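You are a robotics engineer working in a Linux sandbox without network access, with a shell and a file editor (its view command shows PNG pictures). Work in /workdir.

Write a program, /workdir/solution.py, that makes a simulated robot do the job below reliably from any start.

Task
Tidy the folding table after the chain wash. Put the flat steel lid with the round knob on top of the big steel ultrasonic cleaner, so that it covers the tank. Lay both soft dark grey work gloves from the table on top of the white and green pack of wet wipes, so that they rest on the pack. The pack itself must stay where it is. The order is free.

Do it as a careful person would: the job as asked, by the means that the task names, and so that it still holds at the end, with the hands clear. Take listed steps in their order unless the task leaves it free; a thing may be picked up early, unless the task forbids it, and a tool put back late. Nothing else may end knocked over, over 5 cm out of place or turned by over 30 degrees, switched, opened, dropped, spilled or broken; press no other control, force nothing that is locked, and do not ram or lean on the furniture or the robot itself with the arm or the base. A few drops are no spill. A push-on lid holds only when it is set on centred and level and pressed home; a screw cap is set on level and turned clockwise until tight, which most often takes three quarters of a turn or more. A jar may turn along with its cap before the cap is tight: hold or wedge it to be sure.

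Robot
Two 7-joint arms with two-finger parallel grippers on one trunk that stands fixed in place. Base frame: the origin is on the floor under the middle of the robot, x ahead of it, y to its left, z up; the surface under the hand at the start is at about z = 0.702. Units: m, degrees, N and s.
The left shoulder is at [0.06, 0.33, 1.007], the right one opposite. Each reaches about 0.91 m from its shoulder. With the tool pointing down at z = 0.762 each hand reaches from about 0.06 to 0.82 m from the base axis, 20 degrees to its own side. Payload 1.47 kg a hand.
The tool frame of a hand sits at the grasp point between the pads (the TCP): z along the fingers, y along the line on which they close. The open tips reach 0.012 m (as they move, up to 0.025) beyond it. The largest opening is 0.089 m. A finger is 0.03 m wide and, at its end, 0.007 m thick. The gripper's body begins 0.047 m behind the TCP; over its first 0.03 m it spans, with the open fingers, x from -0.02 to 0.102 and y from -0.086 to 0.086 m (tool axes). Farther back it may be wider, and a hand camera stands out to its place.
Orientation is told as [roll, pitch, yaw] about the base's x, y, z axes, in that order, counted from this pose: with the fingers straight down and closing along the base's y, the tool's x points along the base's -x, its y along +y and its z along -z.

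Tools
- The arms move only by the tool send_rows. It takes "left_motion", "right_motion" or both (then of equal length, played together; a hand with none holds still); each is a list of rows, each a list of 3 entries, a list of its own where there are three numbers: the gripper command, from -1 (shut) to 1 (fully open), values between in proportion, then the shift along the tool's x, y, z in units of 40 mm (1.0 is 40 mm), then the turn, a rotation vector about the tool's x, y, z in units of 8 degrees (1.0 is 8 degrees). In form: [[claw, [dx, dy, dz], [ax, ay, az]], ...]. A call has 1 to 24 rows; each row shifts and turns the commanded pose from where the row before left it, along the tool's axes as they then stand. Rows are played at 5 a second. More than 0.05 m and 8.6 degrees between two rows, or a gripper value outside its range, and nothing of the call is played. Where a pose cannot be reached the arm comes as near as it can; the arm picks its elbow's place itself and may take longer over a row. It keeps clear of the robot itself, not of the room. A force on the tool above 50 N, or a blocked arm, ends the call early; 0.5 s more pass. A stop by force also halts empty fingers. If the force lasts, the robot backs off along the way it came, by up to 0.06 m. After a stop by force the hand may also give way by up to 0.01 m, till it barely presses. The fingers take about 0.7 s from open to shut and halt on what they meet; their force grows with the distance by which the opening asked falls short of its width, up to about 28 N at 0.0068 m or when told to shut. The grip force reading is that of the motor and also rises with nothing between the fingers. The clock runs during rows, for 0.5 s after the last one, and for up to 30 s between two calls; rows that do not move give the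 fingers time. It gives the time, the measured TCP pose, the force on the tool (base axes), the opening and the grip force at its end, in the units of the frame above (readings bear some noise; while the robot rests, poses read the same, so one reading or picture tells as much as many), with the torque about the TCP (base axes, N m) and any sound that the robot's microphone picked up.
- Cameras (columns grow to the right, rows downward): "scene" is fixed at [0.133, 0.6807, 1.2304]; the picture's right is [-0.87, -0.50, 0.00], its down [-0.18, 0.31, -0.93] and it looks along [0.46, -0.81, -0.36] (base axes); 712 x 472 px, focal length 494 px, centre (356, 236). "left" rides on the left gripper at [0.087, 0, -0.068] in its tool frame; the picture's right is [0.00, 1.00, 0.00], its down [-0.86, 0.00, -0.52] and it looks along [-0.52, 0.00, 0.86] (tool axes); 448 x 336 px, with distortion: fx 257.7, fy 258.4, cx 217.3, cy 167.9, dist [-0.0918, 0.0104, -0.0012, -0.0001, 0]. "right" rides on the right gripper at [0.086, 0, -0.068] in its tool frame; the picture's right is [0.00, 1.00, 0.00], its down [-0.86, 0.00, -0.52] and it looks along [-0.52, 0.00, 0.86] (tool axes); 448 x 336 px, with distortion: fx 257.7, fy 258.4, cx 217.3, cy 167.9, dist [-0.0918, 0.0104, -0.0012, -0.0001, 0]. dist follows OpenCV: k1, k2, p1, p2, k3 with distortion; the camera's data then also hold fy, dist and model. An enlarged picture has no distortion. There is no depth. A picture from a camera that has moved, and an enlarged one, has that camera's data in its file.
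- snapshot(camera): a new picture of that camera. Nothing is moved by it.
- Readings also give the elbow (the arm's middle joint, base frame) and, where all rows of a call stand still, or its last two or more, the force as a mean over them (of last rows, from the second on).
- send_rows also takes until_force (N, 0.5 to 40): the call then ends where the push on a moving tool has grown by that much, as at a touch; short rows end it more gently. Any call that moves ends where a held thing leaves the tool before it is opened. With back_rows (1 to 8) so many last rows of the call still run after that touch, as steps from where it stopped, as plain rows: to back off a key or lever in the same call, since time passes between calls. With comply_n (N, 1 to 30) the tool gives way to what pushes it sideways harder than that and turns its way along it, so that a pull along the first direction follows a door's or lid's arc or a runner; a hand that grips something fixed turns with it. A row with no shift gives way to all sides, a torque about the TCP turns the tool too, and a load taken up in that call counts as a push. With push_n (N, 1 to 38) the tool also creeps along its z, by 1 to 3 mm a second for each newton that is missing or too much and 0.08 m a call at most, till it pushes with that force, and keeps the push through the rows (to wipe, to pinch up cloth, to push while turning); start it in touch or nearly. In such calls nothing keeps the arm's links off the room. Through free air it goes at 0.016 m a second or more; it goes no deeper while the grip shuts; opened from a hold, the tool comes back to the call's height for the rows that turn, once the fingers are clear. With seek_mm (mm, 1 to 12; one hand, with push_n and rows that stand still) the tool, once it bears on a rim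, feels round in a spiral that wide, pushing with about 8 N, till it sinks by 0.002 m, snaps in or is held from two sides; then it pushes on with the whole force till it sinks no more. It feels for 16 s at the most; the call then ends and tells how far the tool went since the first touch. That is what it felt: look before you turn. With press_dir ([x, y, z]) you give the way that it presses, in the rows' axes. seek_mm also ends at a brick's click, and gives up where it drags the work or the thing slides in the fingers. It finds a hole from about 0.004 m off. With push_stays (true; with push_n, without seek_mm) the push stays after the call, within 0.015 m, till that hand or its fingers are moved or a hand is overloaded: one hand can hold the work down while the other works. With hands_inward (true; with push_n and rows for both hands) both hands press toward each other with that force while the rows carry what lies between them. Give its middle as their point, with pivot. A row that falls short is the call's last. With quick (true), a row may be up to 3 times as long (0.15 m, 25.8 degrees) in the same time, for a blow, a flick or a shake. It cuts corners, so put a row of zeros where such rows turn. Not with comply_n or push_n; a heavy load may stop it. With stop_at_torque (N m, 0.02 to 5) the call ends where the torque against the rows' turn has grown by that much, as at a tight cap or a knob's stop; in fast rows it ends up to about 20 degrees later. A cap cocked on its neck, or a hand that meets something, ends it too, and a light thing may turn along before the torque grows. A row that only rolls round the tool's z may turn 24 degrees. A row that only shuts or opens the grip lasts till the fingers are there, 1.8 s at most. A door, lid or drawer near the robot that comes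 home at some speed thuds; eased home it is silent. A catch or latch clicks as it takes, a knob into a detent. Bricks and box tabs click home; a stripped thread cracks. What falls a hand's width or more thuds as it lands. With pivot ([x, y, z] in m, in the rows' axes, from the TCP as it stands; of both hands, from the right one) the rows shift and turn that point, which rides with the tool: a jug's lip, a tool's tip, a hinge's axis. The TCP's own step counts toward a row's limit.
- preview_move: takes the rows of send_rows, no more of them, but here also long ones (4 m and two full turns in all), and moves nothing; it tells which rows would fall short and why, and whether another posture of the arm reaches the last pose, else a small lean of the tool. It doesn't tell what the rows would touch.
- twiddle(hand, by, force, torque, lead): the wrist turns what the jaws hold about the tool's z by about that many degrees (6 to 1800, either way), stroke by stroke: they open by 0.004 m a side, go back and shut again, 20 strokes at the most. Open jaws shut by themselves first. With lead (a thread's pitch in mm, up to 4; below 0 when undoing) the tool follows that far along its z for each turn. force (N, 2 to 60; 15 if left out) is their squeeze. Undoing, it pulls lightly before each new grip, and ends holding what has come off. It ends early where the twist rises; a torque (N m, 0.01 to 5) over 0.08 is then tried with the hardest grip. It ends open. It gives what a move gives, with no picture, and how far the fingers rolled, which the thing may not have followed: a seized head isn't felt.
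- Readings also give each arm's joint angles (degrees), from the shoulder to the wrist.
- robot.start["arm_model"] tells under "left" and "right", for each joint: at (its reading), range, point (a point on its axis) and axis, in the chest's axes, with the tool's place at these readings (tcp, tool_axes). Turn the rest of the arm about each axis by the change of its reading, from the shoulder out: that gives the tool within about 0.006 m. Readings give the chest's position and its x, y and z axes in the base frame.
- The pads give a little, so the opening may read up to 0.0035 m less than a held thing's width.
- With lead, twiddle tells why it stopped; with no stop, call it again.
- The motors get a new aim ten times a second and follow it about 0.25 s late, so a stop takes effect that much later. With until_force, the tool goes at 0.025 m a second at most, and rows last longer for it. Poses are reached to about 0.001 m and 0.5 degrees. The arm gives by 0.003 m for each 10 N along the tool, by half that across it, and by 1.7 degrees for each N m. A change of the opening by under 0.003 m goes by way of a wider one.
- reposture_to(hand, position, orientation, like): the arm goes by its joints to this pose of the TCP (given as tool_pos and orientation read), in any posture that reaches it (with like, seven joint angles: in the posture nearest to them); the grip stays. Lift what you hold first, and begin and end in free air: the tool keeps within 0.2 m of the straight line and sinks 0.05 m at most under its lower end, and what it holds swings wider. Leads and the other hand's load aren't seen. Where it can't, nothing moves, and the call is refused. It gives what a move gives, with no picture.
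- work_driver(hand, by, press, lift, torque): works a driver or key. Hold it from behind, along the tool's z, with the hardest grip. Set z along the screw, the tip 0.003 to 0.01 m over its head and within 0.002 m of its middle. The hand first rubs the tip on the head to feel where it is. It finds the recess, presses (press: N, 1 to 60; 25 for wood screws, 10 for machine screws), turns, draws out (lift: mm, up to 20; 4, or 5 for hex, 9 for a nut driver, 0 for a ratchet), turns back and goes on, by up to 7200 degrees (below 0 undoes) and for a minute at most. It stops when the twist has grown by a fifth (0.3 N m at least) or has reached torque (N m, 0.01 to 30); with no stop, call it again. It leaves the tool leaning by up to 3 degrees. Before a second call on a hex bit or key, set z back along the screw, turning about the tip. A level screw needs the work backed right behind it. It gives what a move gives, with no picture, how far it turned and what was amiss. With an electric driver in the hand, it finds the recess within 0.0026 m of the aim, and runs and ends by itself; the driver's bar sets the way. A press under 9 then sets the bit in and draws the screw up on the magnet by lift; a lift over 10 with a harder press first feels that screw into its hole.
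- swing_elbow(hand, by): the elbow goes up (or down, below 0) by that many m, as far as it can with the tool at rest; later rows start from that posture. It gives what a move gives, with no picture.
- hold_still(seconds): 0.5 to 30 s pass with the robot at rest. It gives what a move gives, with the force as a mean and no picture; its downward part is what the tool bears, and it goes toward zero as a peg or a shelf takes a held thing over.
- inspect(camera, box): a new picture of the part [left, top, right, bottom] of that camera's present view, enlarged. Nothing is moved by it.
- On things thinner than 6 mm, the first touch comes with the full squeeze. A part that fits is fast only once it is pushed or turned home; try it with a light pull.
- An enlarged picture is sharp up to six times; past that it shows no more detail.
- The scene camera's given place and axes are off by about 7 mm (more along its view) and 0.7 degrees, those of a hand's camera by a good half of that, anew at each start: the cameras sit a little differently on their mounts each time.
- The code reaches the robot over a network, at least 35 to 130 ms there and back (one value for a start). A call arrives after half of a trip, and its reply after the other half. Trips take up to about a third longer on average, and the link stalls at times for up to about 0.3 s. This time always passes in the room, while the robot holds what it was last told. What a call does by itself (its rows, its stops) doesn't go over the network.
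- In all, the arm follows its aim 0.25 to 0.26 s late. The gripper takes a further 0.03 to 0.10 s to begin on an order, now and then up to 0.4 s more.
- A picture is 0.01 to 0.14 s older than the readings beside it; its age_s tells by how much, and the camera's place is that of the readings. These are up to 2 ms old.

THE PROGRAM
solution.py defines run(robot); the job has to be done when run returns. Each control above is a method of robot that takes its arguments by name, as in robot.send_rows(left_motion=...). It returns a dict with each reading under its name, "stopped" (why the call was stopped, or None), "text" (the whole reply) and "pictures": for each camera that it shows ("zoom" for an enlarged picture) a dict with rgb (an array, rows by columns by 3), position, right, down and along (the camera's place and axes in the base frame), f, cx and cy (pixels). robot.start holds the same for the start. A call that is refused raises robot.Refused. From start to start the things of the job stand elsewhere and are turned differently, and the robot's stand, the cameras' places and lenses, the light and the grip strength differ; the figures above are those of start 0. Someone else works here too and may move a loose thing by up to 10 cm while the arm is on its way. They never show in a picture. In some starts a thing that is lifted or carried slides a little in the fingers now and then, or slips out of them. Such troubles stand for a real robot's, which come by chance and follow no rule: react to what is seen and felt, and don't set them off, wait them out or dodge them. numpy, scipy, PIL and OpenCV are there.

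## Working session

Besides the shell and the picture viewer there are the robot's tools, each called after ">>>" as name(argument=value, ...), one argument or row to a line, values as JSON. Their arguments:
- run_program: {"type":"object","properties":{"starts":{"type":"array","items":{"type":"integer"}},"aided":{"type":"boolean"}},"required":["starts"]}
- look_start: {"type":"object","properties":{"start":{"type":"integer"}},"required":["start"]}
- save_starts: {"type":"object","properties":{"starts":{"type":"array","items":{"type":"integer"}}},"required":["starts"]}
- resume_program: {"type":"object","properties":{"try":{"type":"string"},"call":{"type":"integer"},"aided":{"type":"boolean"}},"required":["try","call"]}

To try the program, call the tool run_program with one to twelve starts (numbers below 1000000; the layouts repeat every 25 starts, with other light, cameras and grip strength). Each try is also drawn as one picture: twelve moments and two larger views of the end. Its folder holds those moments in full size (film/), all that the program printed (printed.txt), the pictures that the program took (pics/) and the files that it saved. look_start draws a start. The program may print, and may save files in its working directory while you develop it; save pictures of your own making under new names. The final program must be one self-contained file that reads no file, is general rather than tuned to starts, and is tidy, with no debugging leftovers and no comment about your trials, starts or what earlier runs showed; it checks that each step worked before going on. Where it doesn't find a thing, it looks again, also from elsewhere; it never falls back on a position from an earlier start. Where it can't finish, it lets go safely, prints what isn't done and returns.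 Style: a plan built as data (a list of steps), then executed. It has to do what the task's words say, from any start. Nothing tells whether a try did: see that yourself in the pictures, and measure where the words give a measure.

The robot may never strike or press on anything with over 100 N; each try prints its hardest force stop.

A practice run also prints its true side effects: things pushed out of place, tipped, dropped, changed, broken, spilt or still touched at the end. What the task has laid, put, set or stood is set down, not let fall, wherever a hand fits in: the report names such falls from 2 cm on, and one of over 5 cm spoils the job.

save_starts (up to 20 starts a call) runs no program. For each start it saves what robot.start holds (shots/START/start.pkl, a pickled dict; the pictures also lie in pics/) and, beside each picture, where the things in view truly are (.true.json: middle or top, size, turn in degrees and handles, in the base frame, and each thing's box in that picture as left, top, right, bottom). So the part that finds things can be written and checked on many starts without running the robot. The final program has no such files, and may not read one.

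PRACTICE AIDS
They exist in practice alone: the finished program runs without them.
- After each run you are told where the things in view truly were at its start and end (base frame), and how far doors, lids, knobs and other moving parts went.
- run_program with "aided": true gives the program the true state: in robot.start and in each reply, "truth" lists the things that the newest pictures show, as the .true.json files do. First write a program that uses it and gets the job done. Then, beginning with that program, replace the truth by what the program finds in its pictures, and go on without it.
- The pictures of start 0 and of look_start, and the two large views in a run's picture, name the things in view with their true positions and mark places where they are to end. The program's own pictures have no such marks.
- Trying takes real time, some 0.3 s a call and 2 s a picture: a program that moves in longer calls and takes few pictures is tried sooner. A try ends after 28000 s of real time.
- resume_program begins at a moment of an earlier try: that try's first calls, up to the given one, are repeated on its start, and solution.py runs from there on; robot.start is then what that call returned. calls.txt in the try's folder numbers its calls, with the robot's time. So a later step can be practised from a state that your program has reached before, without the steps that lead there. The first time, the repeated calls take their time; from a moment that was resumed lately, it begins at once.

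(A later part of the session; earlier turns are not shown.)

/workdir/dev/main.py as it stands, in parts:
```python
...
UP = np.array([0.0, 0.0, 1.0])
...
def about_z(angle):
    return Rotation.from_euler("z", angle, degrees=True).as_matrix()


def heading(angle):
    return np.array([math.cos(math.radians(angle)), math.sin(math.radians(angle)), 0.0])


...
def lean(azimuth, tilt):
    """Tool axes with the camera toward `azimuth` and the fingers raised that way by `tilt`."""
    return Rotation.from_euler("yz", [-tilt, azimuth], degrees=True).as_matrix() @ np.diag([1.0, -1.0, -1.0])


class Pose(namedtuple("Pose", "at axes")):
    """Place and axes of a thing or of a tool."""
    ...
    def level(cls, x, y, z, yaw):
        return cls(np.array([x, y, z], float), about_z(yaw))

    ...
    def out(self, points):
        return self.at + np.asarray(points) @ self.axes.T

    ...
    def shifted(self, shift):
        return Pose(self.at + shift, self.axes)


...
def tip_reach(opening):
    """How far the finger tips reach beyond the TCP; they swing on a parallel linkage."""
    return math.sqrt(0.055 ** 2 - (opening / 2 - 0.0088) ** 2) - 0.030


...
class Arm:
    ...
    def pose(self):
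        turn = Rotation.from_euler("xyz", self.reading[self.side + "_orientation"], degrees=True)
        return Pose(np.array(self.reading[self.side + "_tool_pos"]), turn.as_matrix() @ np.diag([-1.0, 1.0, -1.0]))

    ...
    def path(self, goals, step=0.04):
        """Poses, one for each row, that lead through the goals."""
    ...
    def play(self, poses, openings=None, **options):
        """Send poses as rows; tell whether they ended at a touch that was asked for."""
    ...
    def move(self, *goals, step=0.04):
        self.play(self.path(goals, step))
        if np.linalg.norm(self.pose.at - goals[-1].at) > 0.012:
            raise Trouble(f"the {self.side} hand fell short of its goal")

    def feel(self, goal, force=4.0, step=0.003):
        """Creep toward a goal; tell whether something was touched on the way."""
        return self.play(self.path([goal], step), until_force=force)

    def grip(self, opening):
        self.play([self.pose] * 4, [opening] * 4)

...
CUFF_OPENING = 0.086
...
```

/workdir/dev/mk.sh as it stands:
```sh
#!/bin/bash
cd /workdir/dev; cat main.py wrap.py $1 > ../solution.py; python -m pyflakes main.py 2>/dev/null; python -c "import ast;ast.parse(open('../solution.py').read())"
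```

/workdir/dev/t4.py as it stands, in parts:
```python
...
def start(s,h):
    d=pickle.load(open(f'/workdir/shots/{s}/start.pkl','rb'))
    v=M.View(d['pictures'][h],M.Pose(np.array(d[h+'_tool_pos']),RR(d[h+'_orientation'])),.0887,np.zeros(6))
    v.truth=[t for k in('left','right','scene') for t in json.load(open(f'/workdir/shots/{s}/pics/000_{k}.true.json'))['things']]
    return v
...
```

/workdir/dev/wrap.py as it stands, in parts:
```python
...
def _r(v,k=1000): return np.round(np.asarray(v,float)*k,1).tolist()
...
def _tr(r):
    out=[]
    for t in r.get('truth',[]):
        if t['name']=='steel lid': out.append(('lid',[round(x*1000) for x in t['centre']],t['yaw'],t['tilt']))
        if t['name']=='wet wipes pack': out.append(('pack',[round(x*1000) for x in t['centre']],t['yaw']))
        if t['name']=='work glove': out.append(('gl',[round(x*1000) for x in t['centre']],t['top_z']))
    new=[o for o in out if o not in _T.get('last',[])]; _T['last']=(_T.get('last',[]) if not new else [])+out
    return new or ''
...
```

>>> run_program(
  starts=[7,22],
  aided=true,
)

```text
start 7: the program ran to its end; ended at 320 s after 151 calls; force stops 1, the hardest at 50 N; side effects: none; picture: runs/014_start7/film.png
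truly, at the start (base frame, m): steel lid middle [0.608, -0.35, 0.716], turned -90.0 degrees; cleaner rim top [0.718, -0.061, 0.964], turned -88.0 degrees; work glove middle [0.506, 0.204, 0.726]; wet wipes pack middle [0.342, 0.034, 0.744], turned -101.0 degrees; work glove middle [0.501, 0.212, 0.71]; wipes flap middle [0.351, 0.024, 0.791], turned to -0.0 degrees (shut 0.0, open 150.0); wire dipping basket middle [0.655, 0.209, 0.97], turned -90.0 degrees; dome lid middle [0.655, 0.209, 0.833], turned -90.0 degrees
truly, at the end (base frame, m): steel lid middle [0.608, -0.35, 0.716], turned -90.0 degrees; cleaner rim top [0.718, -0.061, 0.964], turned -88.0 degrees; work glove middle [0.522, -0.062, 0.709]; wet wipes pack middle [0.341, 0.034, 0.744], turned -102.0 degrees; work glove middle [0.511, 0.123, 0.71]; wire dipping basket middle [0.655, 0.209, 0.97], turned -90.0 degrees
truly, parts that move: wipes flap turns from 0 (shut) to 150 (open) degrees: -0 at the start, -0 to -0 on the way, -0 at the end; heat button slides from 0 (shut) to 2 (open) mm: -0 at the start, -0 to -0 on the way, -0 at the end; temperature button slides from 0 (shut) to 2 (open) mm: -0 at the start, -0 to -0 on the way, -0 at the end; run button slides from 0 (shut) to 2 (open) mm: -0 at the start, -0 to -0 on the way, -0 at the end; time button slides from 0 (shut) to 2 (open) mm: -0 at the start, -0 to -0 on the way, -0 at the end; drain valve turns from 0 (shut) to 90 (open) degrees: -0 at the start, -0 to -0 on the way, -0 at the end; mains switch turns from 0 (shut) to 90 (open) degrees: 0 at the start, 0 to 0 on the way, 0 at the end; two chain link turns from 0 (shut) to 80 (open) degrees: -0 at the start, -0 to -0 on the way, -0 at the end
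lay both gloves on the pack: stopped in row 2 (left hand): the force on the tool passed its limit at 50 N (the readings are from after the stop); the commanded pose is now the measured one
lay both gloves on the pack: the glove is not where it was
lay both gloves on the pack: the glove is not where it was
lay both gloves on the pack: the glove is not where it was
lay both gloves on the pack: the left camera cannot get a view
lay both gloves on the pack: the left camera cannot get a view
lay both gloves on the pack: the left camera cannot get a view
lay both gloves on the pack: the left camera cannot get a view
lay both gloves on the pack: the left camera cannot get a view
lay both gloves on the pack: the glove is not where it was
lay both gloves on the pack: the left camera cannot get a view
lay both gloves on the pack: the left camera cannot get a view
Not done: lay both gloves on the pack

start 22: the program ran to its end; ended at 484 s after 212 calls; force stops 1, the hardest at 50 N; side effects: wipes was pushed out of place; glove is still touched; picture: runs/014_start22/film.png
truly, at the start (base frame, m): steel lid middle [0.413, -0.376, 0.716], turned 92.0 degrees; cleaner rim top [0.718, 0.039, 0.964], turned -88.0 degrees; work glove middle [0.506, 0.304, 0.726]; wet wipes pack middle [0.336, 0.112, 0.744], turned 85.0 degrees; work glove middle [0.501, 0.312, 0.71]; wipes flap middle [0.326, 0.121, 0.791], turned to -0.0 degrees (shut 0.0, open 150.0); time button middle [0.635, -0.025, 0.802], slid to -0.0 (shut 0.0, open 0.002); run button middle [0.634, 0.012, 0.802], slid to -0.0 (shut 0.0, open 0.002); wire dipping basket middle [0.655, 0.309, 0.97], turned -90.0 degrees; length of bicycle chain middle [0.456, -0.1, 0.705], turned 0.0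 degrees; three chain link middle [0.482, -0.1, 0.705], turned to -0.0 degrees (shut 0.0, open 80.0); temperature button middle [0.632, 0.069, 0.802], slid to -0.0 (shut 0.0, open 0.002); twenty-four chain link middle [0.469, -0.147, 0.705], turned to -0.0 degrees (shut 0.0, open 80.0); twenty-three chain link middle [0.482, -0.147, 0.705], turned to 0.0 degrees (shut 0.0, open 80.0)
truly, at the end (base frame, m): steel lid middle [0.413, -0.376, 0.716], turned 92.0 degrees; cleaner rim top [0.718, 0.039, 0.964], turned -88.0 degrees; work glove middle [0.394, 0.407, 1.116]; wet wipes pack middle [0.283, 0.107, 0.744], turned 64.0 degrees; work glove middle [0.442, 0.338, 0.71]; wire dipping basket middle [0.656, 0.309, 0.97], turned -87.0 degrees; wipes flap middle [0.277, 0.119, 0.791], turned to -0.0 degrees (shut 0.0, open 150.0)
truly, parts that move: wipes flap turns from 0 (shut) to 150 (open) degrees: -0 at the start, -0 to -0 on the way, -0 at the end; time button slides from 0 (shut) to 2 (open) mm: -0 at the start, -0 to -0 on the way, -0 at the end; run button slides from 0 (shut) to 2 (open) mm: -0 at the start, -0 to -0 on the way, -0 at the end; three chain link turns from 0 (shut) to 80 (open) degrees: -0 at the start, -0 to -0 on the way, -0 at the end; temperature button slides from 0 (shut) to 2 (open) mm: -0 at the start, -0 to -0 on the way, -0 at the end; twenty-four chain link turns from 0 (shut) to 80 (open) degrees: -0 at the start, -0 to -0 on the way, -0 at the end; twenty-three chain link turns from 0 (shut) to 80 (open) degrees: 0 at the start, 0 to 0 on the way, 0 at the end; heat button slides from 0 (shut) to 2 (open) mm: -0 at the start, -0 to -0 on the way, -0 at the end
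lay both gloves on the pack: the glove is not where it was
lay both gloves on the pack: the glove is not where it was
lay both gloves on the pack: the glove is not where it was
lay both gloves on the pack: stopped in row 2 (left hand): the force on the tool passed its limit at 50 N (the readings are from after the stop); the commanded pose is now the measured one
lay both gloves on the pack: the glove is not where it was
lay both gloves on the pack: the glove is not where it was
lay both gloves on the pack: the glove is not where it was
lay both gloves on the pack: the glove is not where it was
lay both gloves on the pack: the glove is not where it was
lay both gloves on the pack: the glove is not where it was
lay both gloves on the pack: the glove is not where it was
lay both gloves on the pack: the left camera cannot get a view
Not done: lay both gloves on the pack
```

```bash
cd /workdir && grep -vE "look_at|pic " runs/014_start7/log.txt | sed -n '6,48p' | cut -c1-215 | sed 's/stopped in row//; s/(left hand): the force on the tool//'
```

```text
STEP gloves_are_laid pack=([344.4, 32.3, 792.0], -102.0, 0.0) False []
STEP find_glove cuff=([494.2, 102.1, 735.7], 81.5, 0.0)
STEP choose_cuff_grip [([498.5, 130.8, 732.8], 71.5, 0.0), -4.6]
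STEP choose_drag [([500.1, 141.7, 760.0], 81.5, 0.0), [7.9, -69.6, 0.0]]
  make_room 4 t 43.7 [500.0, 146.8, 882.0] [0.4, 1.8, -98.4] F [-0.7, 0.4, 0.2] w 0.0001  
  make_room>travel 4 t 45.1 [499.4, 141.2, 791.6] [-0.2, 0.2, -98.4] F [-0.4, -0.6, 0.1] w 0.0001  
  make_room 3 t 46.4 [501.1, 142.6, 766.9] [-0.1, -0.3, -98.8] F [0.1, 0.0, -0.1] w 0.0001  
  make_room 19 t 49.8 [500.9, 141.6, 756.6] [0.4, 0.0, -98.4] F [-0.2, 0.5, 1.2] w 0.0001  14  changed by as much as was asked; the  [('gl', [506, 203, 726], 0.737), (
  make_room 17 t 53.8 [510.1, 73.7, 752.2] [0.4, 0.1, -98.2] F [-0.4, 2.8, 4.7] w 0.0001  [('gl', [509, 138, 725], 0.739), ('gl', [504, 150, 710], 0.72)]
  make_room 4 t 55.4 [509.9, 71.3, 810.2] [0.4, 0.0, -98.4] F [0.5, 0.6, 0.5] w 0.0001  [('gl', [509, 137, 726], 0.737), ('gl', [504, 148, 710], 0.72)]
STEP find_glove cuff=([506.2, 34.8, 734.9], 87.0, 0.0)
STEP choose_cuff_grip [([511.7, 63.6, 732.0], 87.0, 0.0), 0.3]
STEP choose_drag [([508.3, 74.8, 759.2], 87.0, 0.0), [15.9, -31.2, 0.0]]
  make_room 4 t 65.0 [506.7, 78.6, 882.0] [-0.2, 2.1, -93.5] F [-0.2, -0.1, 0.2] w 0.0  
  make_room>travel 4 t 66.5 [509.0, 75.0, 788.2] [-0.1, 0.1, -93.0] F [-0.5, -0.1, 1.0] w 0.0  
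  make_room 3 t 67.7 [507.8, 74.7, 768.6] [-0.1, 0.1, -93.0] F [-0.4, -0.6, -0.4] w 0.0  
  make_room 22 t 71.6 [508.4, 74.3, 756.3] [-0.1, 0.0, -93.0] F [0.3, -0.4, 1.8] w 0.0  17  changed by as much as was asked; the  [('gl', [504, 148, 709], 0.72)]
  make_room 10 t 74.3 [524.8, 45.5, 752.5] [-0.1, -0.2, -92.7] F [-0.7, 1.8, 4.1] w 0.0  [('gl', [516, 110, 725], 0.74), ('gl', [510, 124, 710], 0.721)]
  make_room 4 t 75.7 [523.3, 43.9, 812.3] [0.1, -0.4, -92.9] F [-0.3, -0.4, 0.2] w 0.0  [('gl', [516, 109, 726], 0.737), ('gl', [510, 122, 710], 0.72)]
STEP find_glove cuff=([527.6, 8.0, 736.5], 94.4, 0.0)
STEP make_room
STEP choose_cuff_grip [([525.4, 37.0, 733.6], 94.4, 0.0), 13.6]
  grasp_glove>travel 5 t 84.9 [525.3, 36.7, 774.3] [-0.2, 0.1, -85.7] F [-1.0, 0.1, 0.4] w 0.0892  
  grasp_glove 14 t 89.0 [525.6, 35.1, 733.6] [-0.2, 0.1, -85.6] F [-1.4, -0.1, -0.5] w 0.0892  
  grasp_glove>pinch_cuff 11 t 92.9 [522.5, 35.3, 744.9] [-0.1, -0.3, -85.3] F [0.2, 0.4, -0.5] w 0.0129  [('gl', [515, 108, 732], 0.757), ('gl', [511, 122, 710], 0.72)]
STEP pinch_cuff cuff=([527.6, 8.0, 736.5], 94.4, 0.0)
  grasp_glove 4 t 94.5 [522.1, 35.8, 823.8] [0.0, -0.3, -85.3] F [0.3, -0.6, -0.8] w 0.0129  [('gl', [510, 100, 791], 0.836)]
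STEP grasp_glove
STEP choose_bed [([362.0, -66.6, 827.0], 83.2, 15.0)]
  lay_glove>travel 8 t 96.9 [360.6, -67.7, 926.8] [0.0, 15.0, -96.9] F [0.3, 0.1, 0.1] w 0.0129  [('gl', [362, 3, 911], 0.944)]
  lay_glove 6 t 98.7 [364.3, -66.3, 842.4] [0.0, 14.9, -96.9] F [-0.4, -0.6, -0.6] w 0.0129  [('gl', [365, 5, 828], 0.86)]
  lay_glove 19 t 102.6 [362.7, -65.4, 814.3] [-0.2, 15.4, -97.0] F [0.5, -0.5, 1.2] w 0.0129  16  changed by as much as was asked; the  [('gl', [364, 8, 808], 0.833)]
  lay_glove 4 t 103.5 [363.8, -66.2, 814.8] [0.6, 15.4, -97.1] F [-0.9, -0.1, 1.0] w 0.0  2  passed its limit at 50 N (the readings [('gl', [522, -62, 710], 0.72), ('p
TROUBLE lay_glove  2  passed its limit at 50 N (the readings are from after the stop); the commanded pose is now the measured one
  recover 6 t 107.5 [363.0, -64.2, 934.0] [0.3, 15.4, -97.2] F [0.6, 0.4, 0.1] w 0.0  [('gl', [522, -62, 709], 0.72)]
STEP recover
STEP gloves_are_laid pack=([343.4, 34.3, 792.0], -102.0, 0.0) False []
STEP find_glove cuff=([519.7, 20.5, 719.9], 97.0, 0.0)
STEP choose_cuff_grip [([520.2, 48.7, 717.9], 97.0, 5.0), 11.9]
STEP make_room
STEP choose_cuff_grip [([520.2, 48.7, 717.9], 97.0, 5.0), 11.9]
  grasp_glove>travel 5 t 130.2 [519.6, 48.3, 758.9] [0.0, 4.8, -83.0] F [-0.3, -0.4, -0.2] w 0.0  
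  grasp_glove 14 t 132.8 [520.6, 47.6, 737.4] [0.3, 4.8, -83.1] F [0.0, 0.4, 2.2] w 0.0  10  changed by as much as was asked; the  
```

```bash
cd /workdir && grep -vE "look_at|pic " runs/014_start22/log.txt | sed -n '6,56p' | cut -c1-215 | sed 's/stopped in row//; s/(left hand): the force on the tool//'
```

```text
STEP gloves_are_laid pack=([336.9, 113.4, 792.0], 84.0, 0.0) False []
STEP find_glove cuff=([494.7, 203.1, 736.7], 81.7, 0.0)
STEP choose_cuff_grip [([498.9, 231.8, 733.7], 76.7, 0.0), 2.3]
STEP choose_drag [([500.5, 242.7, 760.9], 81.7, 0.0), [-64.3, 27.7, 0.0]]
  make_room 4 t 39.0 [501.4, 247.6, 883.8] [0.4, 1.9, -98.7] F [-0.1, -1.2, -0.3] w 0.0002  
  make_room>travel 4 t 40.4 [499.4, 242.0, 790.7] [-0.2, 0.1, -98.2] F [-0.5, 0.1, -0.3] w 0.0002  
  make_room 3 t 41.6 [500.3, 244.0, 768.8] [-0.1, 0.1, -98.2] F [0.6, -0.4, -0.1] w 0.0002  
  make_room 20 t 45.4 [501.1, 241.7, 756.8] [-0.1, 0.1, -98.2] F [0.0, -0.6, 1.7] w 0.0002  16  changed by as much as was asked; the  [('gl', [507, 304, 726], 0.737), 
  make_room 16 t 49.2 [440.3, 269.0, 752.6] [0.7, 0.1, -98.1] F [4.2, -0.4, 3.9] w 0.0002  [('gl', [443, 330, 726], 0.743), ('gl', [438, 337, 710], 0.722)]
  make_room 3 t 50.3 [435.1, 269.7, 809.5] [0.2, 0.2, -98.1] F [0.3, -0.5, 0.0] w 0.0002  [('gl', [438, 332, 726], 0.737), ('gl', [432, 339, 710], 0.72)]
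STEP find_glove cuff=([455.6, 232.1, 736.3], 98.2, 0.0)
STEP choose_cuff_grip [([451.5, 261.9, 734.3], 93.2, 5.0), 10.8]
STEP make_room
STEP choose_cuff_grip [([451.5, 261.9, 734.3], 93.2, 5.0), 10.8]
  grasp_glove>travel 5 t 59.8 [451.9, 262.4, 775.7] [0.1, -5.0, -86.9] F [0.5, 0.1, 0.6] w 0.0857  
  grasp_glove 14 t 63.9 [450.9, 262.0, 733.6] [0.0, -5.4, -86.9] F [-0.2, 0.0, 0.0] w 0.0857  
TROUBLE grasp_glove the glove is not where it was
  recover 6 t 67.9 [450.8, 261.5, 852.1] [-0.1, -5.3, -86.8] F [-0.3, 0.5, 0.0] w 0.0857  
STEP recover
STEP gloves_are_laid pack=([335.9, 112.4, 792.0], 84.0, 0.0) False []
STEP find_glove cuff=([455.2, 231.7, 734.5], 97.9, 0.0)
STEP choose_cuff_grip [([451.1, 261.5, 732.5], 92.9, 5.0), 11.7]
STEP make_room
STEP choose_cuff_grip [([451.1, 261.5, 732.5], 92.9, 5.0), 11.7]
  grasp_glove>travel 5 t 86.9 [450.8, 261.3, 773.2] [-0.1, -4.9, -87.2] F [-0.5, 0.3, 0.1] w 0.0859  
  grasp_glove 14 t 90.3 [451.3, 262.2, 729.9] [0.3, -5.1, -86.8] F [0.2, 0.3, 0.5] w 0.0859  
TROUBLE grasp_glove the glove is not where it was
  recover 6 t 94.2 [451.1, 263.4, 850.6] [0.3, -5.0, -86.8] F [-1.0, 0.2, 0.5] w 0.0859  
STEP recover
STEP gloves_are_laid pack=([334.9, 114.4, 792.0], 84.0, 0.0) False []
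STEP find_glove cuff=([455.5, 232.1, 735.6], 98.2, 0.0)
STEP choose_cuff_grip [([451.4, 262.0, 733.6], 88.2, 5.0), 14.2]
STEP make_room
STEP choose_cuff_grip [([451.4, 262.0, 733.6], 88.2, 5.0), 14.2]
  grasp_glove>travel 5 t 113.5 [449.7, 259.8, 773.9] [-0.4, -5.2, -91.7] F [-0.3, -1.0, -0.3] w 0.0861  
  grasp_glove 14 t 117.0 [451.8, 261.7, 733.2] [0.0, -4.8, -91.8] F [-0.6, -0.2, 2.8] w 0.0861  [('gl', [435, 332, 730], 0.747)]
TROUBLE grasp_glove the glove is not where it was
  recover 6 t 120.9 [451.7, 263.2, 853.7] [0.2, -4.8, -91.9] F [0.3, -0.5, 0.7] w 0.0861  [('gl', [437, 332, 726], 0.737)]
STEP recover
STEP gloves_are_laid pack=([336.9, 113.4, 792.0], 84.0, 0.0) False []
STEP find_glove cuff=([457.3, 231.4, 734.3], 99.4, 0.0)
STEP choose_cuff_grip [([452.6, 261.2, 732.3], 89.4, 5.0), 13.3]
STEP make_room
STEP choose_cuff_grip [([452.6, 261.2, 732.3], 89.4, 5.0), 13.3]
  grasp_glove>travel 5 t 139.9 [454.0, 260.1, 772.1] [0.1, -5.0, -90.5] F [-0.6, -0.8, -0.4] w 0.086  
  grasp_glove 14 t 143.3 [452.2, 261.9, 732.1] [0.0, -5.0, -90.8] F [0.1, 0.2, -0.4] w 0.086  
  grasp_glove>pinch_cuff 11 t 147.5 [451.1, 263.2, 743.9] [-0.2, -5.1, -90.7] F [0.8, 0.5, 0.7] w 0.0115  [('gl', [439, 332, 736], 0.763), ('gl', [436, 340, 710], 0.72)]
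STEP pinch_cuff cuff=([457.3, 231.4, 734.3], 99.4, 0.0)
  grasp_glove 4 t 148.8 [451.0, 263.7, 823.7] [-0.2, -5.1, -90.7] F [-0.2, 0.1, -0.5] w 0.0113  [('gl', [456, 328, 798], 0.843), ('gl', [442, 338, 710], 0.72)]
STEP grasp_glove
STEP choose_bed [([364.7, 16.9, 827.0], 89.2, 15.0)]
```

View /workdir/runs/014_start22/film.png

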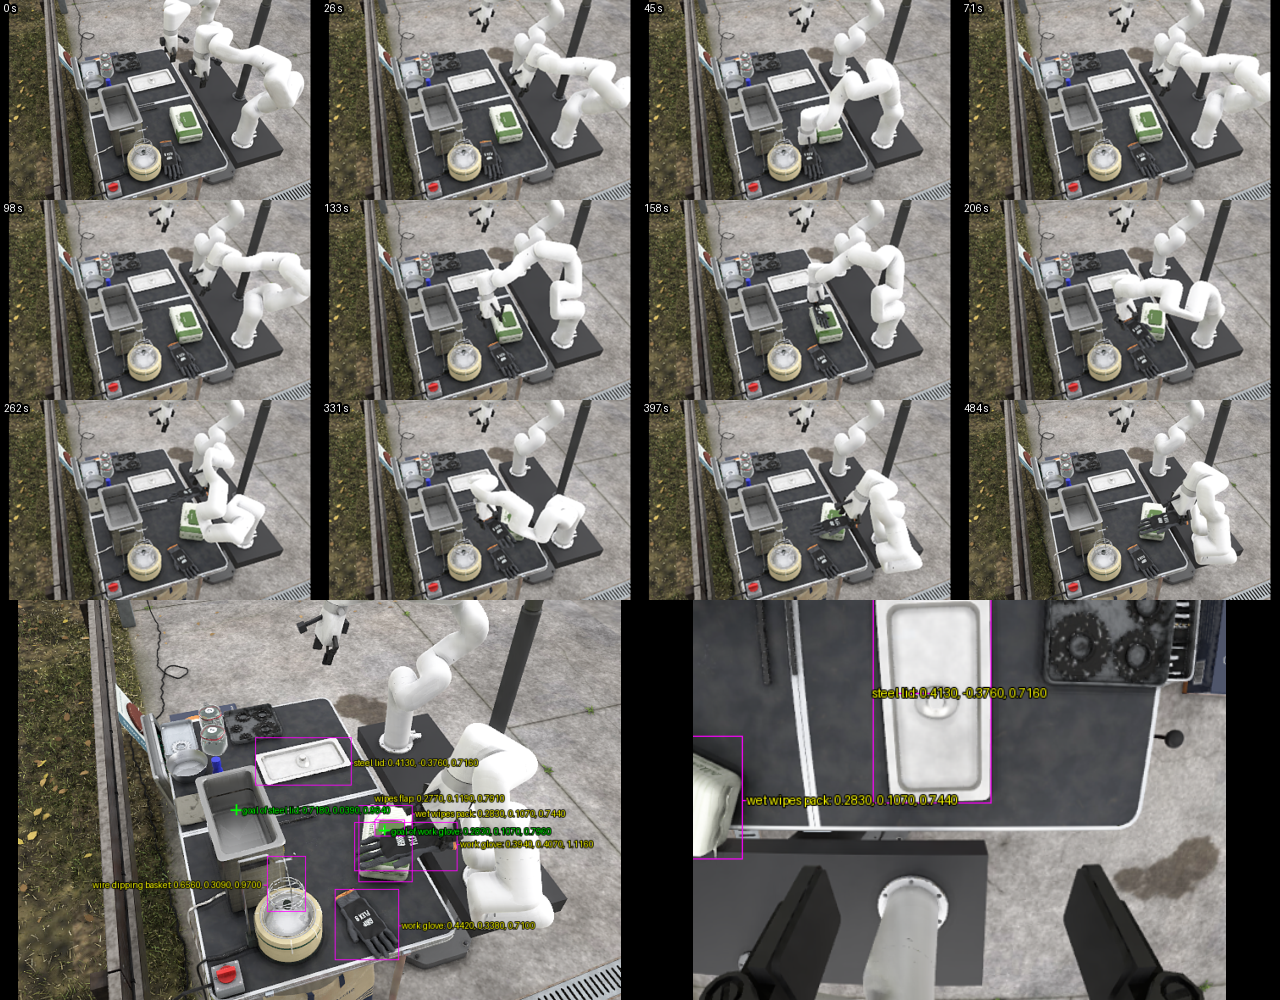

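```bash
cd /workdir && grep -E "lay_glove|recover|TROUBLE" runs/014_start22/log.txt | sed -n '10,24p' | cut -c1-235| sed 's/stopped in row//; s/(left hand): the force on the tool//'; echo; awk '{for(i=1;i<=NF;i++) if($i=="w") printf "%s:%s ", $4,$(i+1)}' runs/014_start7/log.txt | cut -c1-1500; echo; grep -n "" runs/014_start7/calls.txt | sed -n '52,66p' | cut -c1-200
```

```text
  lay_glove>travel 12 t 152.1 [364.0, 16.0, 925.7] [0.0, 15.1, -90.9] F [0.0, 0.0, 1.2] w 0.0113  [('gl', [370, 85, 922], 0.959)]
  lay_glove 6 t 153.8 [364.7, 17.9, 843.9] [0.0, 15.1, -90.9] F [0.1, 0.6, 0.4] w 0.0113  [('gl', [371, 86, 840], 0.877)]
  lay_glove 20 t 157.8 [364.7, 15.5, 814.1] [0.0, 15.1, -90.9] F [0.0, 0.2, 0.6] w 0.0113  17  changed by as much as was asked; the  [('gl', [370, 85, 823], 0.855)]
  lay_glove 4 t 158.6 [364.5, 19.1, 813.4] [6.7, 14.8, -90.5] F [-0.7, -0.6, -0.1] w 0.0214  2  passed its limit at 50 N (the readings [('gl', [384, 86, 790], 0.83), ('pack', [283, 107, 7
TROUBLE lay_glove  2  passed its limit at 50 N (the readings are from after the stop); the commanded pose is now the measured one
  recover 6 t 162.5 [362.3, 21.1, 931.2] [4.9, 14.8, -90.2] F [0.2, 0.2, -0.5] w 0.0863  [('gl', [347, 87, 913], 0.94)]
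STEP recover
TROUBLE find_glove the glove is not where it was
  recover 7 t 211.5 [476.0, 204.6, 1015.4] [0.3, 28.1, -74.6] F [0.3, -0.8, -0.6] w 0.0863  [('gl', [443, 265, 1016], 1.042)]
STEP recover
TROUBLE find_glove the glove is not where it was
  recover 6 t 258.4 [478.9, 203.9, 1012.8] [-0.2, 27.7, -74.8] F [0.0, 0.1, -1.1] w 0.0863  [('gl', [446, 265, 1012], 1.038)]
STEP recover
TROUBLE find_glove the glove is not where it was
  recover 6 t 303.4 [476.5, 203.4, 1011.3] [-0.2, 28.0, -75.0] F [-0.6, -0.2, -0.3] w 0.0863  [('gl', [444, 265, 1010], 1.036)]

6.9:0.0889 7.9:0.0889 12.8:0.0887 15.3:0.0887 19.0:0.0887 21.2:0.0887 24.4:0.0887 30.7:0.0887 36.3:0.0887 39.4:0.0887 43.7:0.0001 45.1:0.0001 46.4:0.0001 49.8:0.0001 53.8:0.0001 55.4:0.0001 57.7:0.089 60.7:0.089 65.0:0.0 66.5:0.0 67.7:0.0 71.6:0.0 74.3:0.0 75.7:0.0 78.2:0.0892 81.2:0.0892 84.9:0.0892 89.0:0.0892 92.9:0.0129 94.5:0.0129 96.9:0.0129 98.7:0.0129 102.6:0.0129 103.5:0.0 107.5:0.0 110.5:0.0 118.2:0.0 124.9:0.0 126.1:0.0 130.2:0.0 132.8:0.0 137.1:0.0 140.7:0.0 148.8:0.0 155.4:0.0 156.7:0.0 160.5:0.0 163.3:0.0 167.4:0.0 171.1:0.0 179.3:0.0 185.9:0.0 187.1:0.0 190.5:0.0 193.8:0.0 197.9:0.0 201.4:0.0 207.1:0.0 213.1:0.0 218.7:0.0 224.8:0.0 230.6:0.0 236.7:0.0 242.9:0.0 248.9:0.0 255.5:0.0 262.1:0.0 269.8:0.0 276.4:0.0 277.6:0.0 280.8:0.0 283.5:0.0 287.6:0.0 291.2:0.0 297.0:0.0 303.1:0.0 308.4:0.0 314.4:0.0 319.6:0.0 

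52:52 103.5 s send_rows
53:53 105.6 s hold_still
54:54 107.5 s send_rows
55:55 110.5 s send_rows
56:56 110.6 s snapshot
57:57 113.1 s snapshot
58:58 118.2 s send_rows
59:59 118.3 s snapshot
60:60 124.9 s send_rows
61:61 126.1 s send_rows
62:62 126.2 s snapshot
63:63 130.2 s send_rows
64:64 132.8 s send_rows
65:65 132.9 s snapshot
66:66 135.1 s hold_still
```

```bash
cd /workdir/dev && grep -n "" ../runs/014_start22/calls.txt | grep -E " 15[3-9]\." ; sed -n 49,52p ../runs/014_start7/calls.txt; cat > rel.py <<'E'

def run(robot):
    a=Arm(robot,'left'); a.opening=0
    def show(n): print(n,_r(a.pose.at),a.reading['left_ft_force'],a.width,_tr(a.reading))
    show('start')
    try:
        V=VARIANT
        if V=='still': a.grip(CUFF_OPENING)
        if V=='raise':
            a.move(a.pose.shifted(.004*UP)); show('raised'); a.grip(CUFF_OPENING)
        if V=='same': a.play([a.pose.shifted(0.004 * UP)] * 4, [CUFF_OPENING] * 4)
        show('open'); a.move(a.pose.shifted(.09*UP),step=.015); show('up')
    except Trouble as e: print(a.reading['text'][:600]); show('trouble')
E
echo "VARIANT='still'" > v.py; ./mk.sh "v.py rel.py"
```

```text
73:73 153.8 s send_rows
74:74 157.8 s send_rows
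75:75 158.6 s send_rows
49 96.9 s send_rows
50 98.7 s send_rows
51 102.6 s send_rows
52 103.5 s send_rows
```

>>> resume_program(
  try="014_start7",
  call=51,
  aided=true,
)

```text
start 7: the program ran to its end; ended at 101 s after 2 calls; force stops 0; side effects: none; picture: runs/015_start7/film.png
truly, at the start (base frame, m): steel lid middle [0.608, -0.35, 0.716], turned -90.0 degrees; cleaner rim top [0.718, -0.061, 0.964], turned -88.0 degrees; work glove middle [0.506, 0.204, 0.726]; wet wipes pack middle [0.342, 0.034, 0.744], turned -101.0 degrees; work glove middle [0.501, 0.212, 0.71]; wipes flap middle [0.351, 0.024, 0.791], turned to -0.0 degrees (shut 0.0, open 150.0); wire dipping basket middle [0.655, 0.209, 0.97], turned -90.0 degrees; dome lid middle [0.655, 0.209, 0.833], turned -90.0 degrees
truly, at the end (base frame, m): steel lid middle [0.608, -0.35, 0.716], turned -90.0 degrees; cleaner rim top [0.718, -0.061, 0.964], turned -88.0 degrees; work glove middle [0.371, 0.014, 0.8]; wet wipes pack middle [0.342, 0.034, 0.744], turned -101.0 degrees; work glove middle [0.512, 0.127, 0.71]; wipes flap middle [0.351, 0.024, 0.791], turned to -0.0 degrees (shut 0.0, open 150.0); length of bicycle chain middle [0.456, -0.2, 0.705], turned 0.0 degrees; three chain link middle [0.482, -0.2, 0.705], turned to -0.0 degrees (shut 0.0, open 80.0); five chain link middle [0.507, -0.2, 0.705], turned to -0.0 degrees (shut 0.0, open 80.0); twenty-four chain link middle [0.469, -0.247, 0.705], turned to -0.0 degrees (shut 0.0, open 80.0); temperature button middle [0.632, -0.031, 0.802], slid to -0.0 (shut 0.0, open 0.002); run button middle [0.634, -0.088, 0.802], slid to -0.0 (shut 0.0, open 0.002); seven chain link middle [0.533, -0.2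, 0.705], turned to -0.0 degrees (shut 0.0, open 80.0); twenty-three chain link middle [0.482, -0.247, 0.705], turned to 0.0 degrees (shut 0.0, open 80.0); heat button middle [0.631, 0.007, 0.802], slid to -0.0 (shut 0.0, open 0.002); time button middle [0.635, -0.125, 0.802], slid to -0.0 (shut 0.0, open 0.002)
truly, parts that move: wipes flap turns from 0 (shut) to 150 (open) degrees: -0 at the start, -0 to -0 on the way, -0 at the end; heat button slides from 0 (shut) to 2 (open) mm: -0 at the start, -0 to -0 on the way, -0 at the end; temperature button slides from 0 (shut) to 2 (open) mm: -0 at the start, -0 to -0 on the way, -0 at the end; run button slides from 0 (shut) to 2 (open) mm: -0 at the start, -0 to -0 on the way, -0 at the end; time button slides from 0 (shut) to 2 (open) mm: -0 at the start, -0 to -0 on the way, -0 at the end; drain valve turns from 0 (shut) to 90 (open) degrees: -0 at the start, -0 to -0 on the way, -0 at the end; mains switch turns from 0 (shut) to 90 (open) degrees: 0 at the start, 0 to 0 on the way, 0 at the end; three chain link turns from 0 (shut) to 80 (open) degrees: -0 at the start, -0 to -0 on the way, -0 at the end
start [362.9, -65.2, 814.4] [-0.8, -0.4, 1.2] 0.0115 [('lid', [608, -350, 716], -90.0, 0), ('gl', [373, 11, 808], 0.833), ('pack', [342, 34, 744], -101.0), ('gl', [512, 127, 710], 0.72)]
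open [361.9, -65.6, 814.1] [0.5, -0.4, -0.1] 0.0863 [('gl', [371, 14, 800], 0.811)]
up [361.9, -65.1, 903.4] [-0.3, 0.2, 0.9] 0.0863
```

```bash
cd /workdir/dev && echo "VARIANT='same'" > v.py; ./mk.sh "v.py rel.py"
```

```text
(no output)
```

>>> resume_program(
  try="014_start7",
  call=51,
  aided=true,
)

```text
start 7: the program ran to its end; ended at 101 s after 2 calls; force stops 0; side effects: none; picture: runs/016_start7/film.png
truly, at the start (base frame, m): steel lid middle [0.608, -0.35, 0.716], turned -90.0 degrees; cleaner rim top [0.718, -0.061, 0.964], turned -88.0 degrees; work glove middle [0.506, 0.204, 0.726]; wet wipes pack middle [0.342, 0.034, 0.744], turned -101.0 degrees; work glove middle [0.501, 0.212, 0.71]; wipes flap middle [0.351, 0.024, 0.791], turned to -0.0 degrees (shut 0.0, open 150.0); wire dipping basket middle [0.655, 0.209, 0.97], turned -90.0 degrees; dome lid middle [0.655, 0.209, 0.833], turned -90.0 degrees
truly, at the end (base frame, m): steel lid middle [0.608, -0.35, 0.716], turned -90.0 degrees; cleaner rim top [0.718, -0.061, 0.964], turned -88.0 degrees; work glove middle [0.371, 0.014, 0.8]; wet wipes pack middle [0.342, 0.034, 0.744], turned -101.0 degrees; work glove middle [0.512, 0.127, 0.71]; wipes flap middle [0.351, 0.024, 0.791], turned to -0.0 degrees (shut 0.0, open 150.0); length of bicycle chain middle [0.456, -0.2, 0.705], turned 0.0 degrees; two chain link middle [0.469, -0.2, 0.705], turned to -0.0 degrees (shut 0.0, open 80.0); three chain link middle [0.482, -0.2, 0.705], turned to -0.0 degrees (shut 0.0, open 80.0); four chain link middle [0.494, -0.2, 0.705], turned to -0.0 degrees (shut 0.0, open 80.0); five chain link middle [0.507, -0.2, 0.705], turned to -0.0 degrees (shut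 0.0, open 80.0); six chain link middle [0.52, -0.2, 0.705], turned to -0.0 degrees (shut 0.0, open 80.0); twenty-four chain link middle [0.469, -0.247, 0.705], turned to -0.0 degrees (shut 0.0, open 80.0); seven chain link middle [0.533, -0.2, 0.705], turned to -0.0 degrees (shut 0.0, open 80.0); twenty-three chain link middle [0.482, -0.247, 0.705], turned to 0.0 degrees (shut 0.0, open 80.0); twenty-two chain link middle [0.494, -0.247, 0.705], turned to 0.0 degrees (shut 0.0, open 80.0)
truly, parts that move: wipes flap turns from 0 (shut) to 150 (open) degrees: -0 at the start, -0 to -0 on the way, -0 at the end; two chain link turns from 0 (shut) to 80 (open) degrees: -0 at the start, -0 to -0 on the way, -0 at the end; three chain link turns from 0 (shut) to 80 (open) degrees: -0 at the start, -0 to -0 on the way, -0 at the end; four chain link turns from 0 (shut) to 80 (open) degrees: -0 at the start, -0 to -0 on the way, -0 at the end; five chain link turns from 0 (shut) to 80 (open) degrees: -0 at the start, -0 to -0 on the way, -0 at the end; six chain link turns from 0 (shut) to 80 (open) degrees: -0 at the start, -0 to -0 on the way, -0 at the end; twenty-four chain link turns from 0 (shut) to 80 (open) degrees: -0 at the start, -0 to -0 on the way, -0 at the end; seven chain link turns from 0 (shut) to 80 (open) degrees: -0 at the start, -0 to -0 on the way, -0 at the end
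start [362.9, -65.2, 814.4] [-0.8, -0.4, 1.2] 0.0115 [('lid', [608, -350, 716], -90.0, 0), ('gl', [373, 11, 808], 0.833), ('pack', [342, 34, 744], -101.0), ('gl', [512, 127, 710], 0.72)]
open [362.4, -65.4, 818.4] [0.5, -0.4, -0.1] 0.0863 [('gl', [371, 14, 800], 0.811)]
up [361.9, -65.2, 908.2] [-0.2, 0.2, 0.9] 0.0863
```

```bash
cd /workdir/dev && cat > rel2.py <<'E'

def run(robot):
    a=Arm(robot,'left'); a.opening=0; T=robot.start['truth']
    a.grip(CUFF_OPENING); a.move(a.pose.shifted(.09*UP),step=.015)
    pk=[t for t in a.reading['truth'] if t['name']=='wet wipes pack'][0]; P=Pose.level(*pk['centre'][:2],.827,pk['yaw']+180)
    rng=np.random.default_rng(1); out=[]
    a.move(Pose(P.out([-.093,.038,.07]),lean(P.yaw,15)))
    for k in range(24):
        R=Pose(P.out([-.093+rng.uniform(-.008,.008),.038+rng.uniform(-.005,.005),0]),lean(P.yaw+rng.uniform(-6,6),15)); st='go'
        try:
            a.opening=.012; a.play([R.shifted(-.004*UP)]*1+[R.shifted(-.004*UP)]*3 if k else a.path([R],.02)+[R]*3); st='feel'
            a.feel(R.shifted(-.022*UP),force=3,step=.002); z=a.pose.at[2]; st='open'
            a.play([a.pose.shifted(0.004 * UP*(k%2))] * 4, [.05] * 4); out.append(round(z*1000))
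        except Trouble as e:
            print(k,st,str(e)[:80],_r(a.pose.at),a.width,_tr(a.reading)[-2:]); break
    print(out)
E
./mk.sh rel2.py
```

```text
(no output)
```

>>> resume_program(
  try="014_start7",
  call=51,
  aided=true,
)

```text
start 7: the program ran to its end; ended at 225 s after 75 calls; force stops 0; side effects: none; picture: runs/017_start7/film.png
truly, at the start (base frame, m): steel lid middle [0.608, -0.35, 0.716], turned -90.0 degrees; cleaner rim top [0.718, -0.061, 0.964], turned -88.0 degrees; work glove middle [0.506, 0.204, 0.726]; wet wipes pack middle [0.342, 0.034, 0.744], turned -101.0 degrees; work glove middle [0.501, 0.212, 0.71]; wipes flap middle [0.351, 0.024, 0.791], turned to -0.0 degrees (shut 0.0, open 150.0); wire dipping basket middle [0.655, 0.209, 0.97], turned -90.0 degrees; dome lid middle [0.655, 0.209, 0.833], turned -90.0 degrees
truly, at the end (base frame, m): steel lid middle [0.608, -0.35, 0.716], turned -90.0 degrees; cleaner rim top [0.718, -0.061, 0.964], turned -88.0 degrees; work glove middle [0.373, 0.014, 0.8]; wet wipes pack middle [0.342, 0.034, 0.744], turned -101.0 degrees; work glove middle [0.512, 0.127, 0.71]; wipes flap middle [0.351, 0.024, 0.791], turned to -0.0 degrees (shut 0.0, open 150.0); length of bicycle chain middle [0.456, -0.2, 0.705], turned 0.0 degrees; two chain link middle [0.469, -0.2, 0.705], turned to -0.0 degrees (shut 0.0, open 80.0); three chain link middle [0.482, -0.2, 0.705], turned to -0.0 degrees (shut 0.0, open 80.0); four chain link middle [0.494, -0.2, 0.705], turned to -0.0 degrees (shut 0.0, open 80.0); five chain link middle [0.507, -0.2, 0.705], turned to -0.0 degrees (shut 0.0, open 80.0); twenty-four chain link middle [0.469, -0.247, 0.705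], turned to -0.0 degrees (shut 0.0, open 80.0); six chain link middle [0.52, -0.2, 0.705], turned to -0.0 degrees (shut 0.0, open 80.0); twenty-three chain link middle [0.482, -0.247, 0.705], turned to 0.0 degrees (shut 0.0, open 80.0); twenty-two chain link middle [0.494, -0.247, 0.705], turned to 0.0 degrees (shut 0.0, open 80.0); seven chain link middle [0.533, -0.2, 0.705], turned to -0.0 degrees (shut 0.0, open 80.0)
truly, parts that move: wipes flap turns from 0 (shut) to 150 (open) degrees: -0 at the start, -0 to -0 on the way, -0 at the end; two chain link turns from 0 (shut) to 80 (open) degrees: -0 at the start, -0 to -0 on the way, -0 at the end; three chain link turns from 0 (shut) to 80 (open) degrees: -0 at the start, -0 to -0 on the way, -0 at the end; four chain link turns from 0 (shut) to 80 (open) degrees: -0 at the start, -0 to -0 on the way, -0 at the end; five chain link turns from 0 (shut) to 80 (open) degrees: -0 at the start, -0 to -0 on the way, -0 at the end; six chain link turns from 0 (shut) to 80 (open) degrees: -0 at the start, -0 to -0 on the way, -0 at the end; twenty-four chain link turns from 0 (shut) to 80 (open) degrees: -0 at the start, -0 to -0 on the way, -0 at the end; seven chain link turns from 0 (shut) to 80 (open) degrees: -0 at the start, -0 to -0 on the way, -0 at the end
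[814, 814, 814, 814, 814, 814, 814, 814, 814, 814, 814, 814, 814, 814, 814, 814, 814, 814, 814, 814, 814, 814, 814, 814]
```

```bash
cd /workdir/dev && cat > rel3.py <<'E'

def run(robot):
    a=Arm(robot,'left'); a.opening=0; R=a.pose; out=[]; rng=np.random.default_rng(SEED)
    gl=lambda:np.array(max([t for t in a.reading['truth'] if t['name']=='work glove'],key=lambda t:t['top_z'])['centre'])
    a.grip(CUFF_OPENING); G0=gl(); H=lean(R.yaw,0)
    for k in range(16):
        st='go'
        try:
            d=(gl()-G0)*[1,1,0]; S=Pose(np.r_[(R.at+d+.004*heading(R.yaw))[:2],.7875+tip_reach(CUFF_OPENING)],H)
            a.move(S.shifted(.03*UP),step=.02); a.move(S,step=.008); st='pinch'
            op=[0.08, 0.072, 0.064, 0.056, 0.046, 0.035, 0.024, 0.012, 0, 0, 0]
            a.play([S.shifted((tip_reach(o)-tip_reach(CUFF_OPENING))*UP) for o in op],op); w=a.width; st='lift'
            Q=Pose(R.at+[*rng.uniform(-.003,.003,2),0],about_z(rng.uniform(-3,3))@R.axes)
            a.move(a.pose.shifted(.05*UP),Q.shifted(.05*UP),Q.shifted(.028*UP),step=.015); st='feel'
            if TOUCH: a.feel(Q.shifted(-.009*UP),force=3,step=.002)
            else: a.move(Q.shifted(.004*UP),step=.005)
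            z=a.pose.at[2]; st='open'
            a.play([a.pose.shifted(0.004 * UP*RISE)] * 4, [CUFF_OPENING] * 4); out.append((round(z*1000),round(w*1000)))
        except Trouble as e:
            print(k,st,str(e)[:80],_r(a.pose.at),a.width,_tr(a.reading)[-3:]); break
    print(out)
E
echo "SEED=1;TOUCH=1;RISE=1" > v.py; ./mk.sh "v.py rel3.py"
```

```text
(no output)
```

>>> resume_program(
  try="014_start7",
  call=51,
  aided=true,
)

```text
start 7: the program ran to its end; ended at 277 s after 77 calls; force stops 0; side effects: glove is still touched; picture: runs/018_start7/film.png
truly, at the start (base frame, m): steel lid middle [0.608, -0.35, 0.716], turned -90.0 degrees; cleaner rim top [0.718, -0.061, 0.964], turned -88.0 degrees; work glove middle [0.506, 0.204, 0.726]; wet wipes pack middle [0.342, 0.034, 0.744], turned -101.0 degrees; work glove middle [0.501, 0.212, 0.71]; wipes flap middle [0.351, 0.024, 0.791], turned to -0.0 degrees (shut 0.0, open 150.0); wire dipping basket middle [0.655, 0.209, 0.97], turned -90.0 degrees; dome lid middle [0.655, 0.209, 0.833], turned -90.0 degrees
truly, at the end (base frame, m): steel lid middle [0.608, -0.35, 0.716], turned -90.0 degrees; cleaner rim top [0.718, -0.061, 0.964], turned -88.0 degrees; work glove middle [0.349, 0.018, 0.829]; wet wipes pack middle [0.323, 0.042, 0.744], turned -107.0 degrees; work glove middle [0.512, 0.127, 0.71]; wipes flap middle [0.331, 0.031, 0.791], turned to -0.0 degrees (shut 0.0, open 150.0); length of bicycle chain middle [0.456, -0.2, 0.705], turned 0.0 degrees; two chain link middle [0.469, -0.2, 0.705], turned to -0.0 degrees (shut 0.0, open 80.0); three chain link middle [0.482, -0.2, 0.705], turned to -0.0 degrees (shut 0.0, open 80.0); four chain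 link middle [0.494, -0.2, 0.705], turned to -0.0 degrees (shut 0.0, open 80.0); five chain link middle [0.507, -0.2, 0.705], turned to -0.0 degrees (shut 0.0, open 80.0); six chain link middle [0.52, -0.2, 0.705], turned to -0.0 degrees (shut 0.0, open 80.0); twenty-four chain link middle [0.469, -0.247, 0.705], turned to -0.0 degrees (shut 0.0, open 80.0); twenty-three chain link middle [0.482, -0.247, 0.705], turned to 0.0 degrees (shut 0.0, open 80.0); seven chain link middle [0.533, -0.2, 0.705], turned to -0.0 degrees (shut 0.0, open 80.0); twenty-two chain link middle [0.494, -0.247, 0.705], turned to 0.0 degrees (shut 0.0, open 80.0)
truly, parts that move: wipes flap turns from 0 (shut) to 150 (open) degrees: -0 at the start, -0 to -0 on the way, -0 at the end; two chain link turns from 0 (shut) to 80 (open) degrees: -0 at the start, -0 to -0 on the way, -0 at the end; three chain link turns from 0 (shut) to 80 (open) degrees: -0 at the start, -0 to -0 on the way, -0 at the end; four chain link turns from 0 (shut) to 80 (open) degrees: -0 at the start, -0 to -0 on the way, -0 at the end; five chain link turns from 0 (shut) to 80 (open) degrees: -0 at the start, -0 to -0 on the way, -0 at the end; six chain link turns from 0 (shut) to 80 (open) degrees: -0 at the start, -0 to -0 on the way, -0 at the end; twenty-four chain link turns from 0 (shut) to 80 (open) degrees: -0 at the start, -0 to -0 on the way, -0 at the end; seven chain link turns from 0 (shut) to 80 (open) degrees: -0 at the start, -0 to -0 on the way, -0 at the end
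12 lift the left hand fell short of its goal [354.2, -60.2, 830.8] 0.0077 [('gl', [349, 18, 829], 0.874), ('pack', [323, 42, 744], -107.0), ('gl', [512, 127, 710], 0.72)]
[(814, 12), (814, 12), (814, 12), (814, 12), (814, 12), (814, 12), (814, 12), (814, 12), (814, 13), (814, 12), (814, 11), (826, 9)]
```

View /workdir/runs/018_start7/film.png

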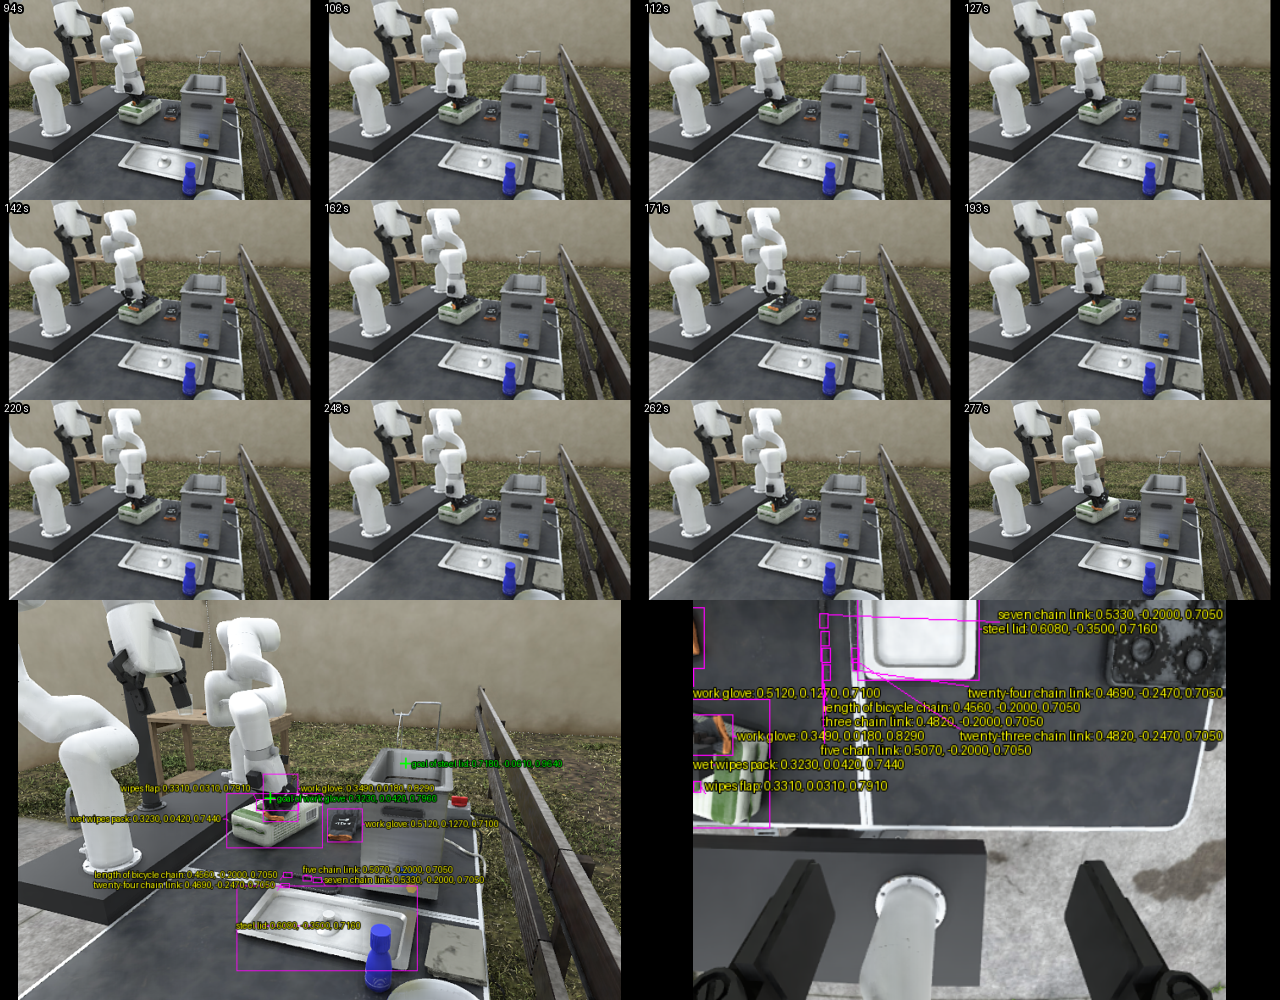

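```bash
cd /workdir && tail -14 runs/018_start7/calls.txt; ls runs/018_start7 runs/018_start7/pics | head -20; grep -rl "50 N" runs/*/printed.txt runs/*/log.txt 2>/dev/null
```

```text
115 247.8 s send_rows
116 250.2 s send_rows
117 254.4 s send_rows
118 255.8 s send_rows
119 257.0 s send_rows
120 258.5 s send_rows
121 261.9 s send_rows
122 264.4 s send_rows
123 266.5 s send_rows
124 268.0 s send_rows
125 269.2 s send_rows
126 270.6 s send_rows
127 274.1 s send_rows
128 276.5 s send_rows
runs/018_start7:
calls.txt
film
film.png
log.txt
printed.txt
solution.py
runs/009_start3/printed.txt
runs/014_start22/printed.txt
runs/014_start7/printed.txt
runs/014_start22/log.txt
runs/014_start7/log.txtls: cannot access 'runs/018_start7/pics': No such file or directory
```

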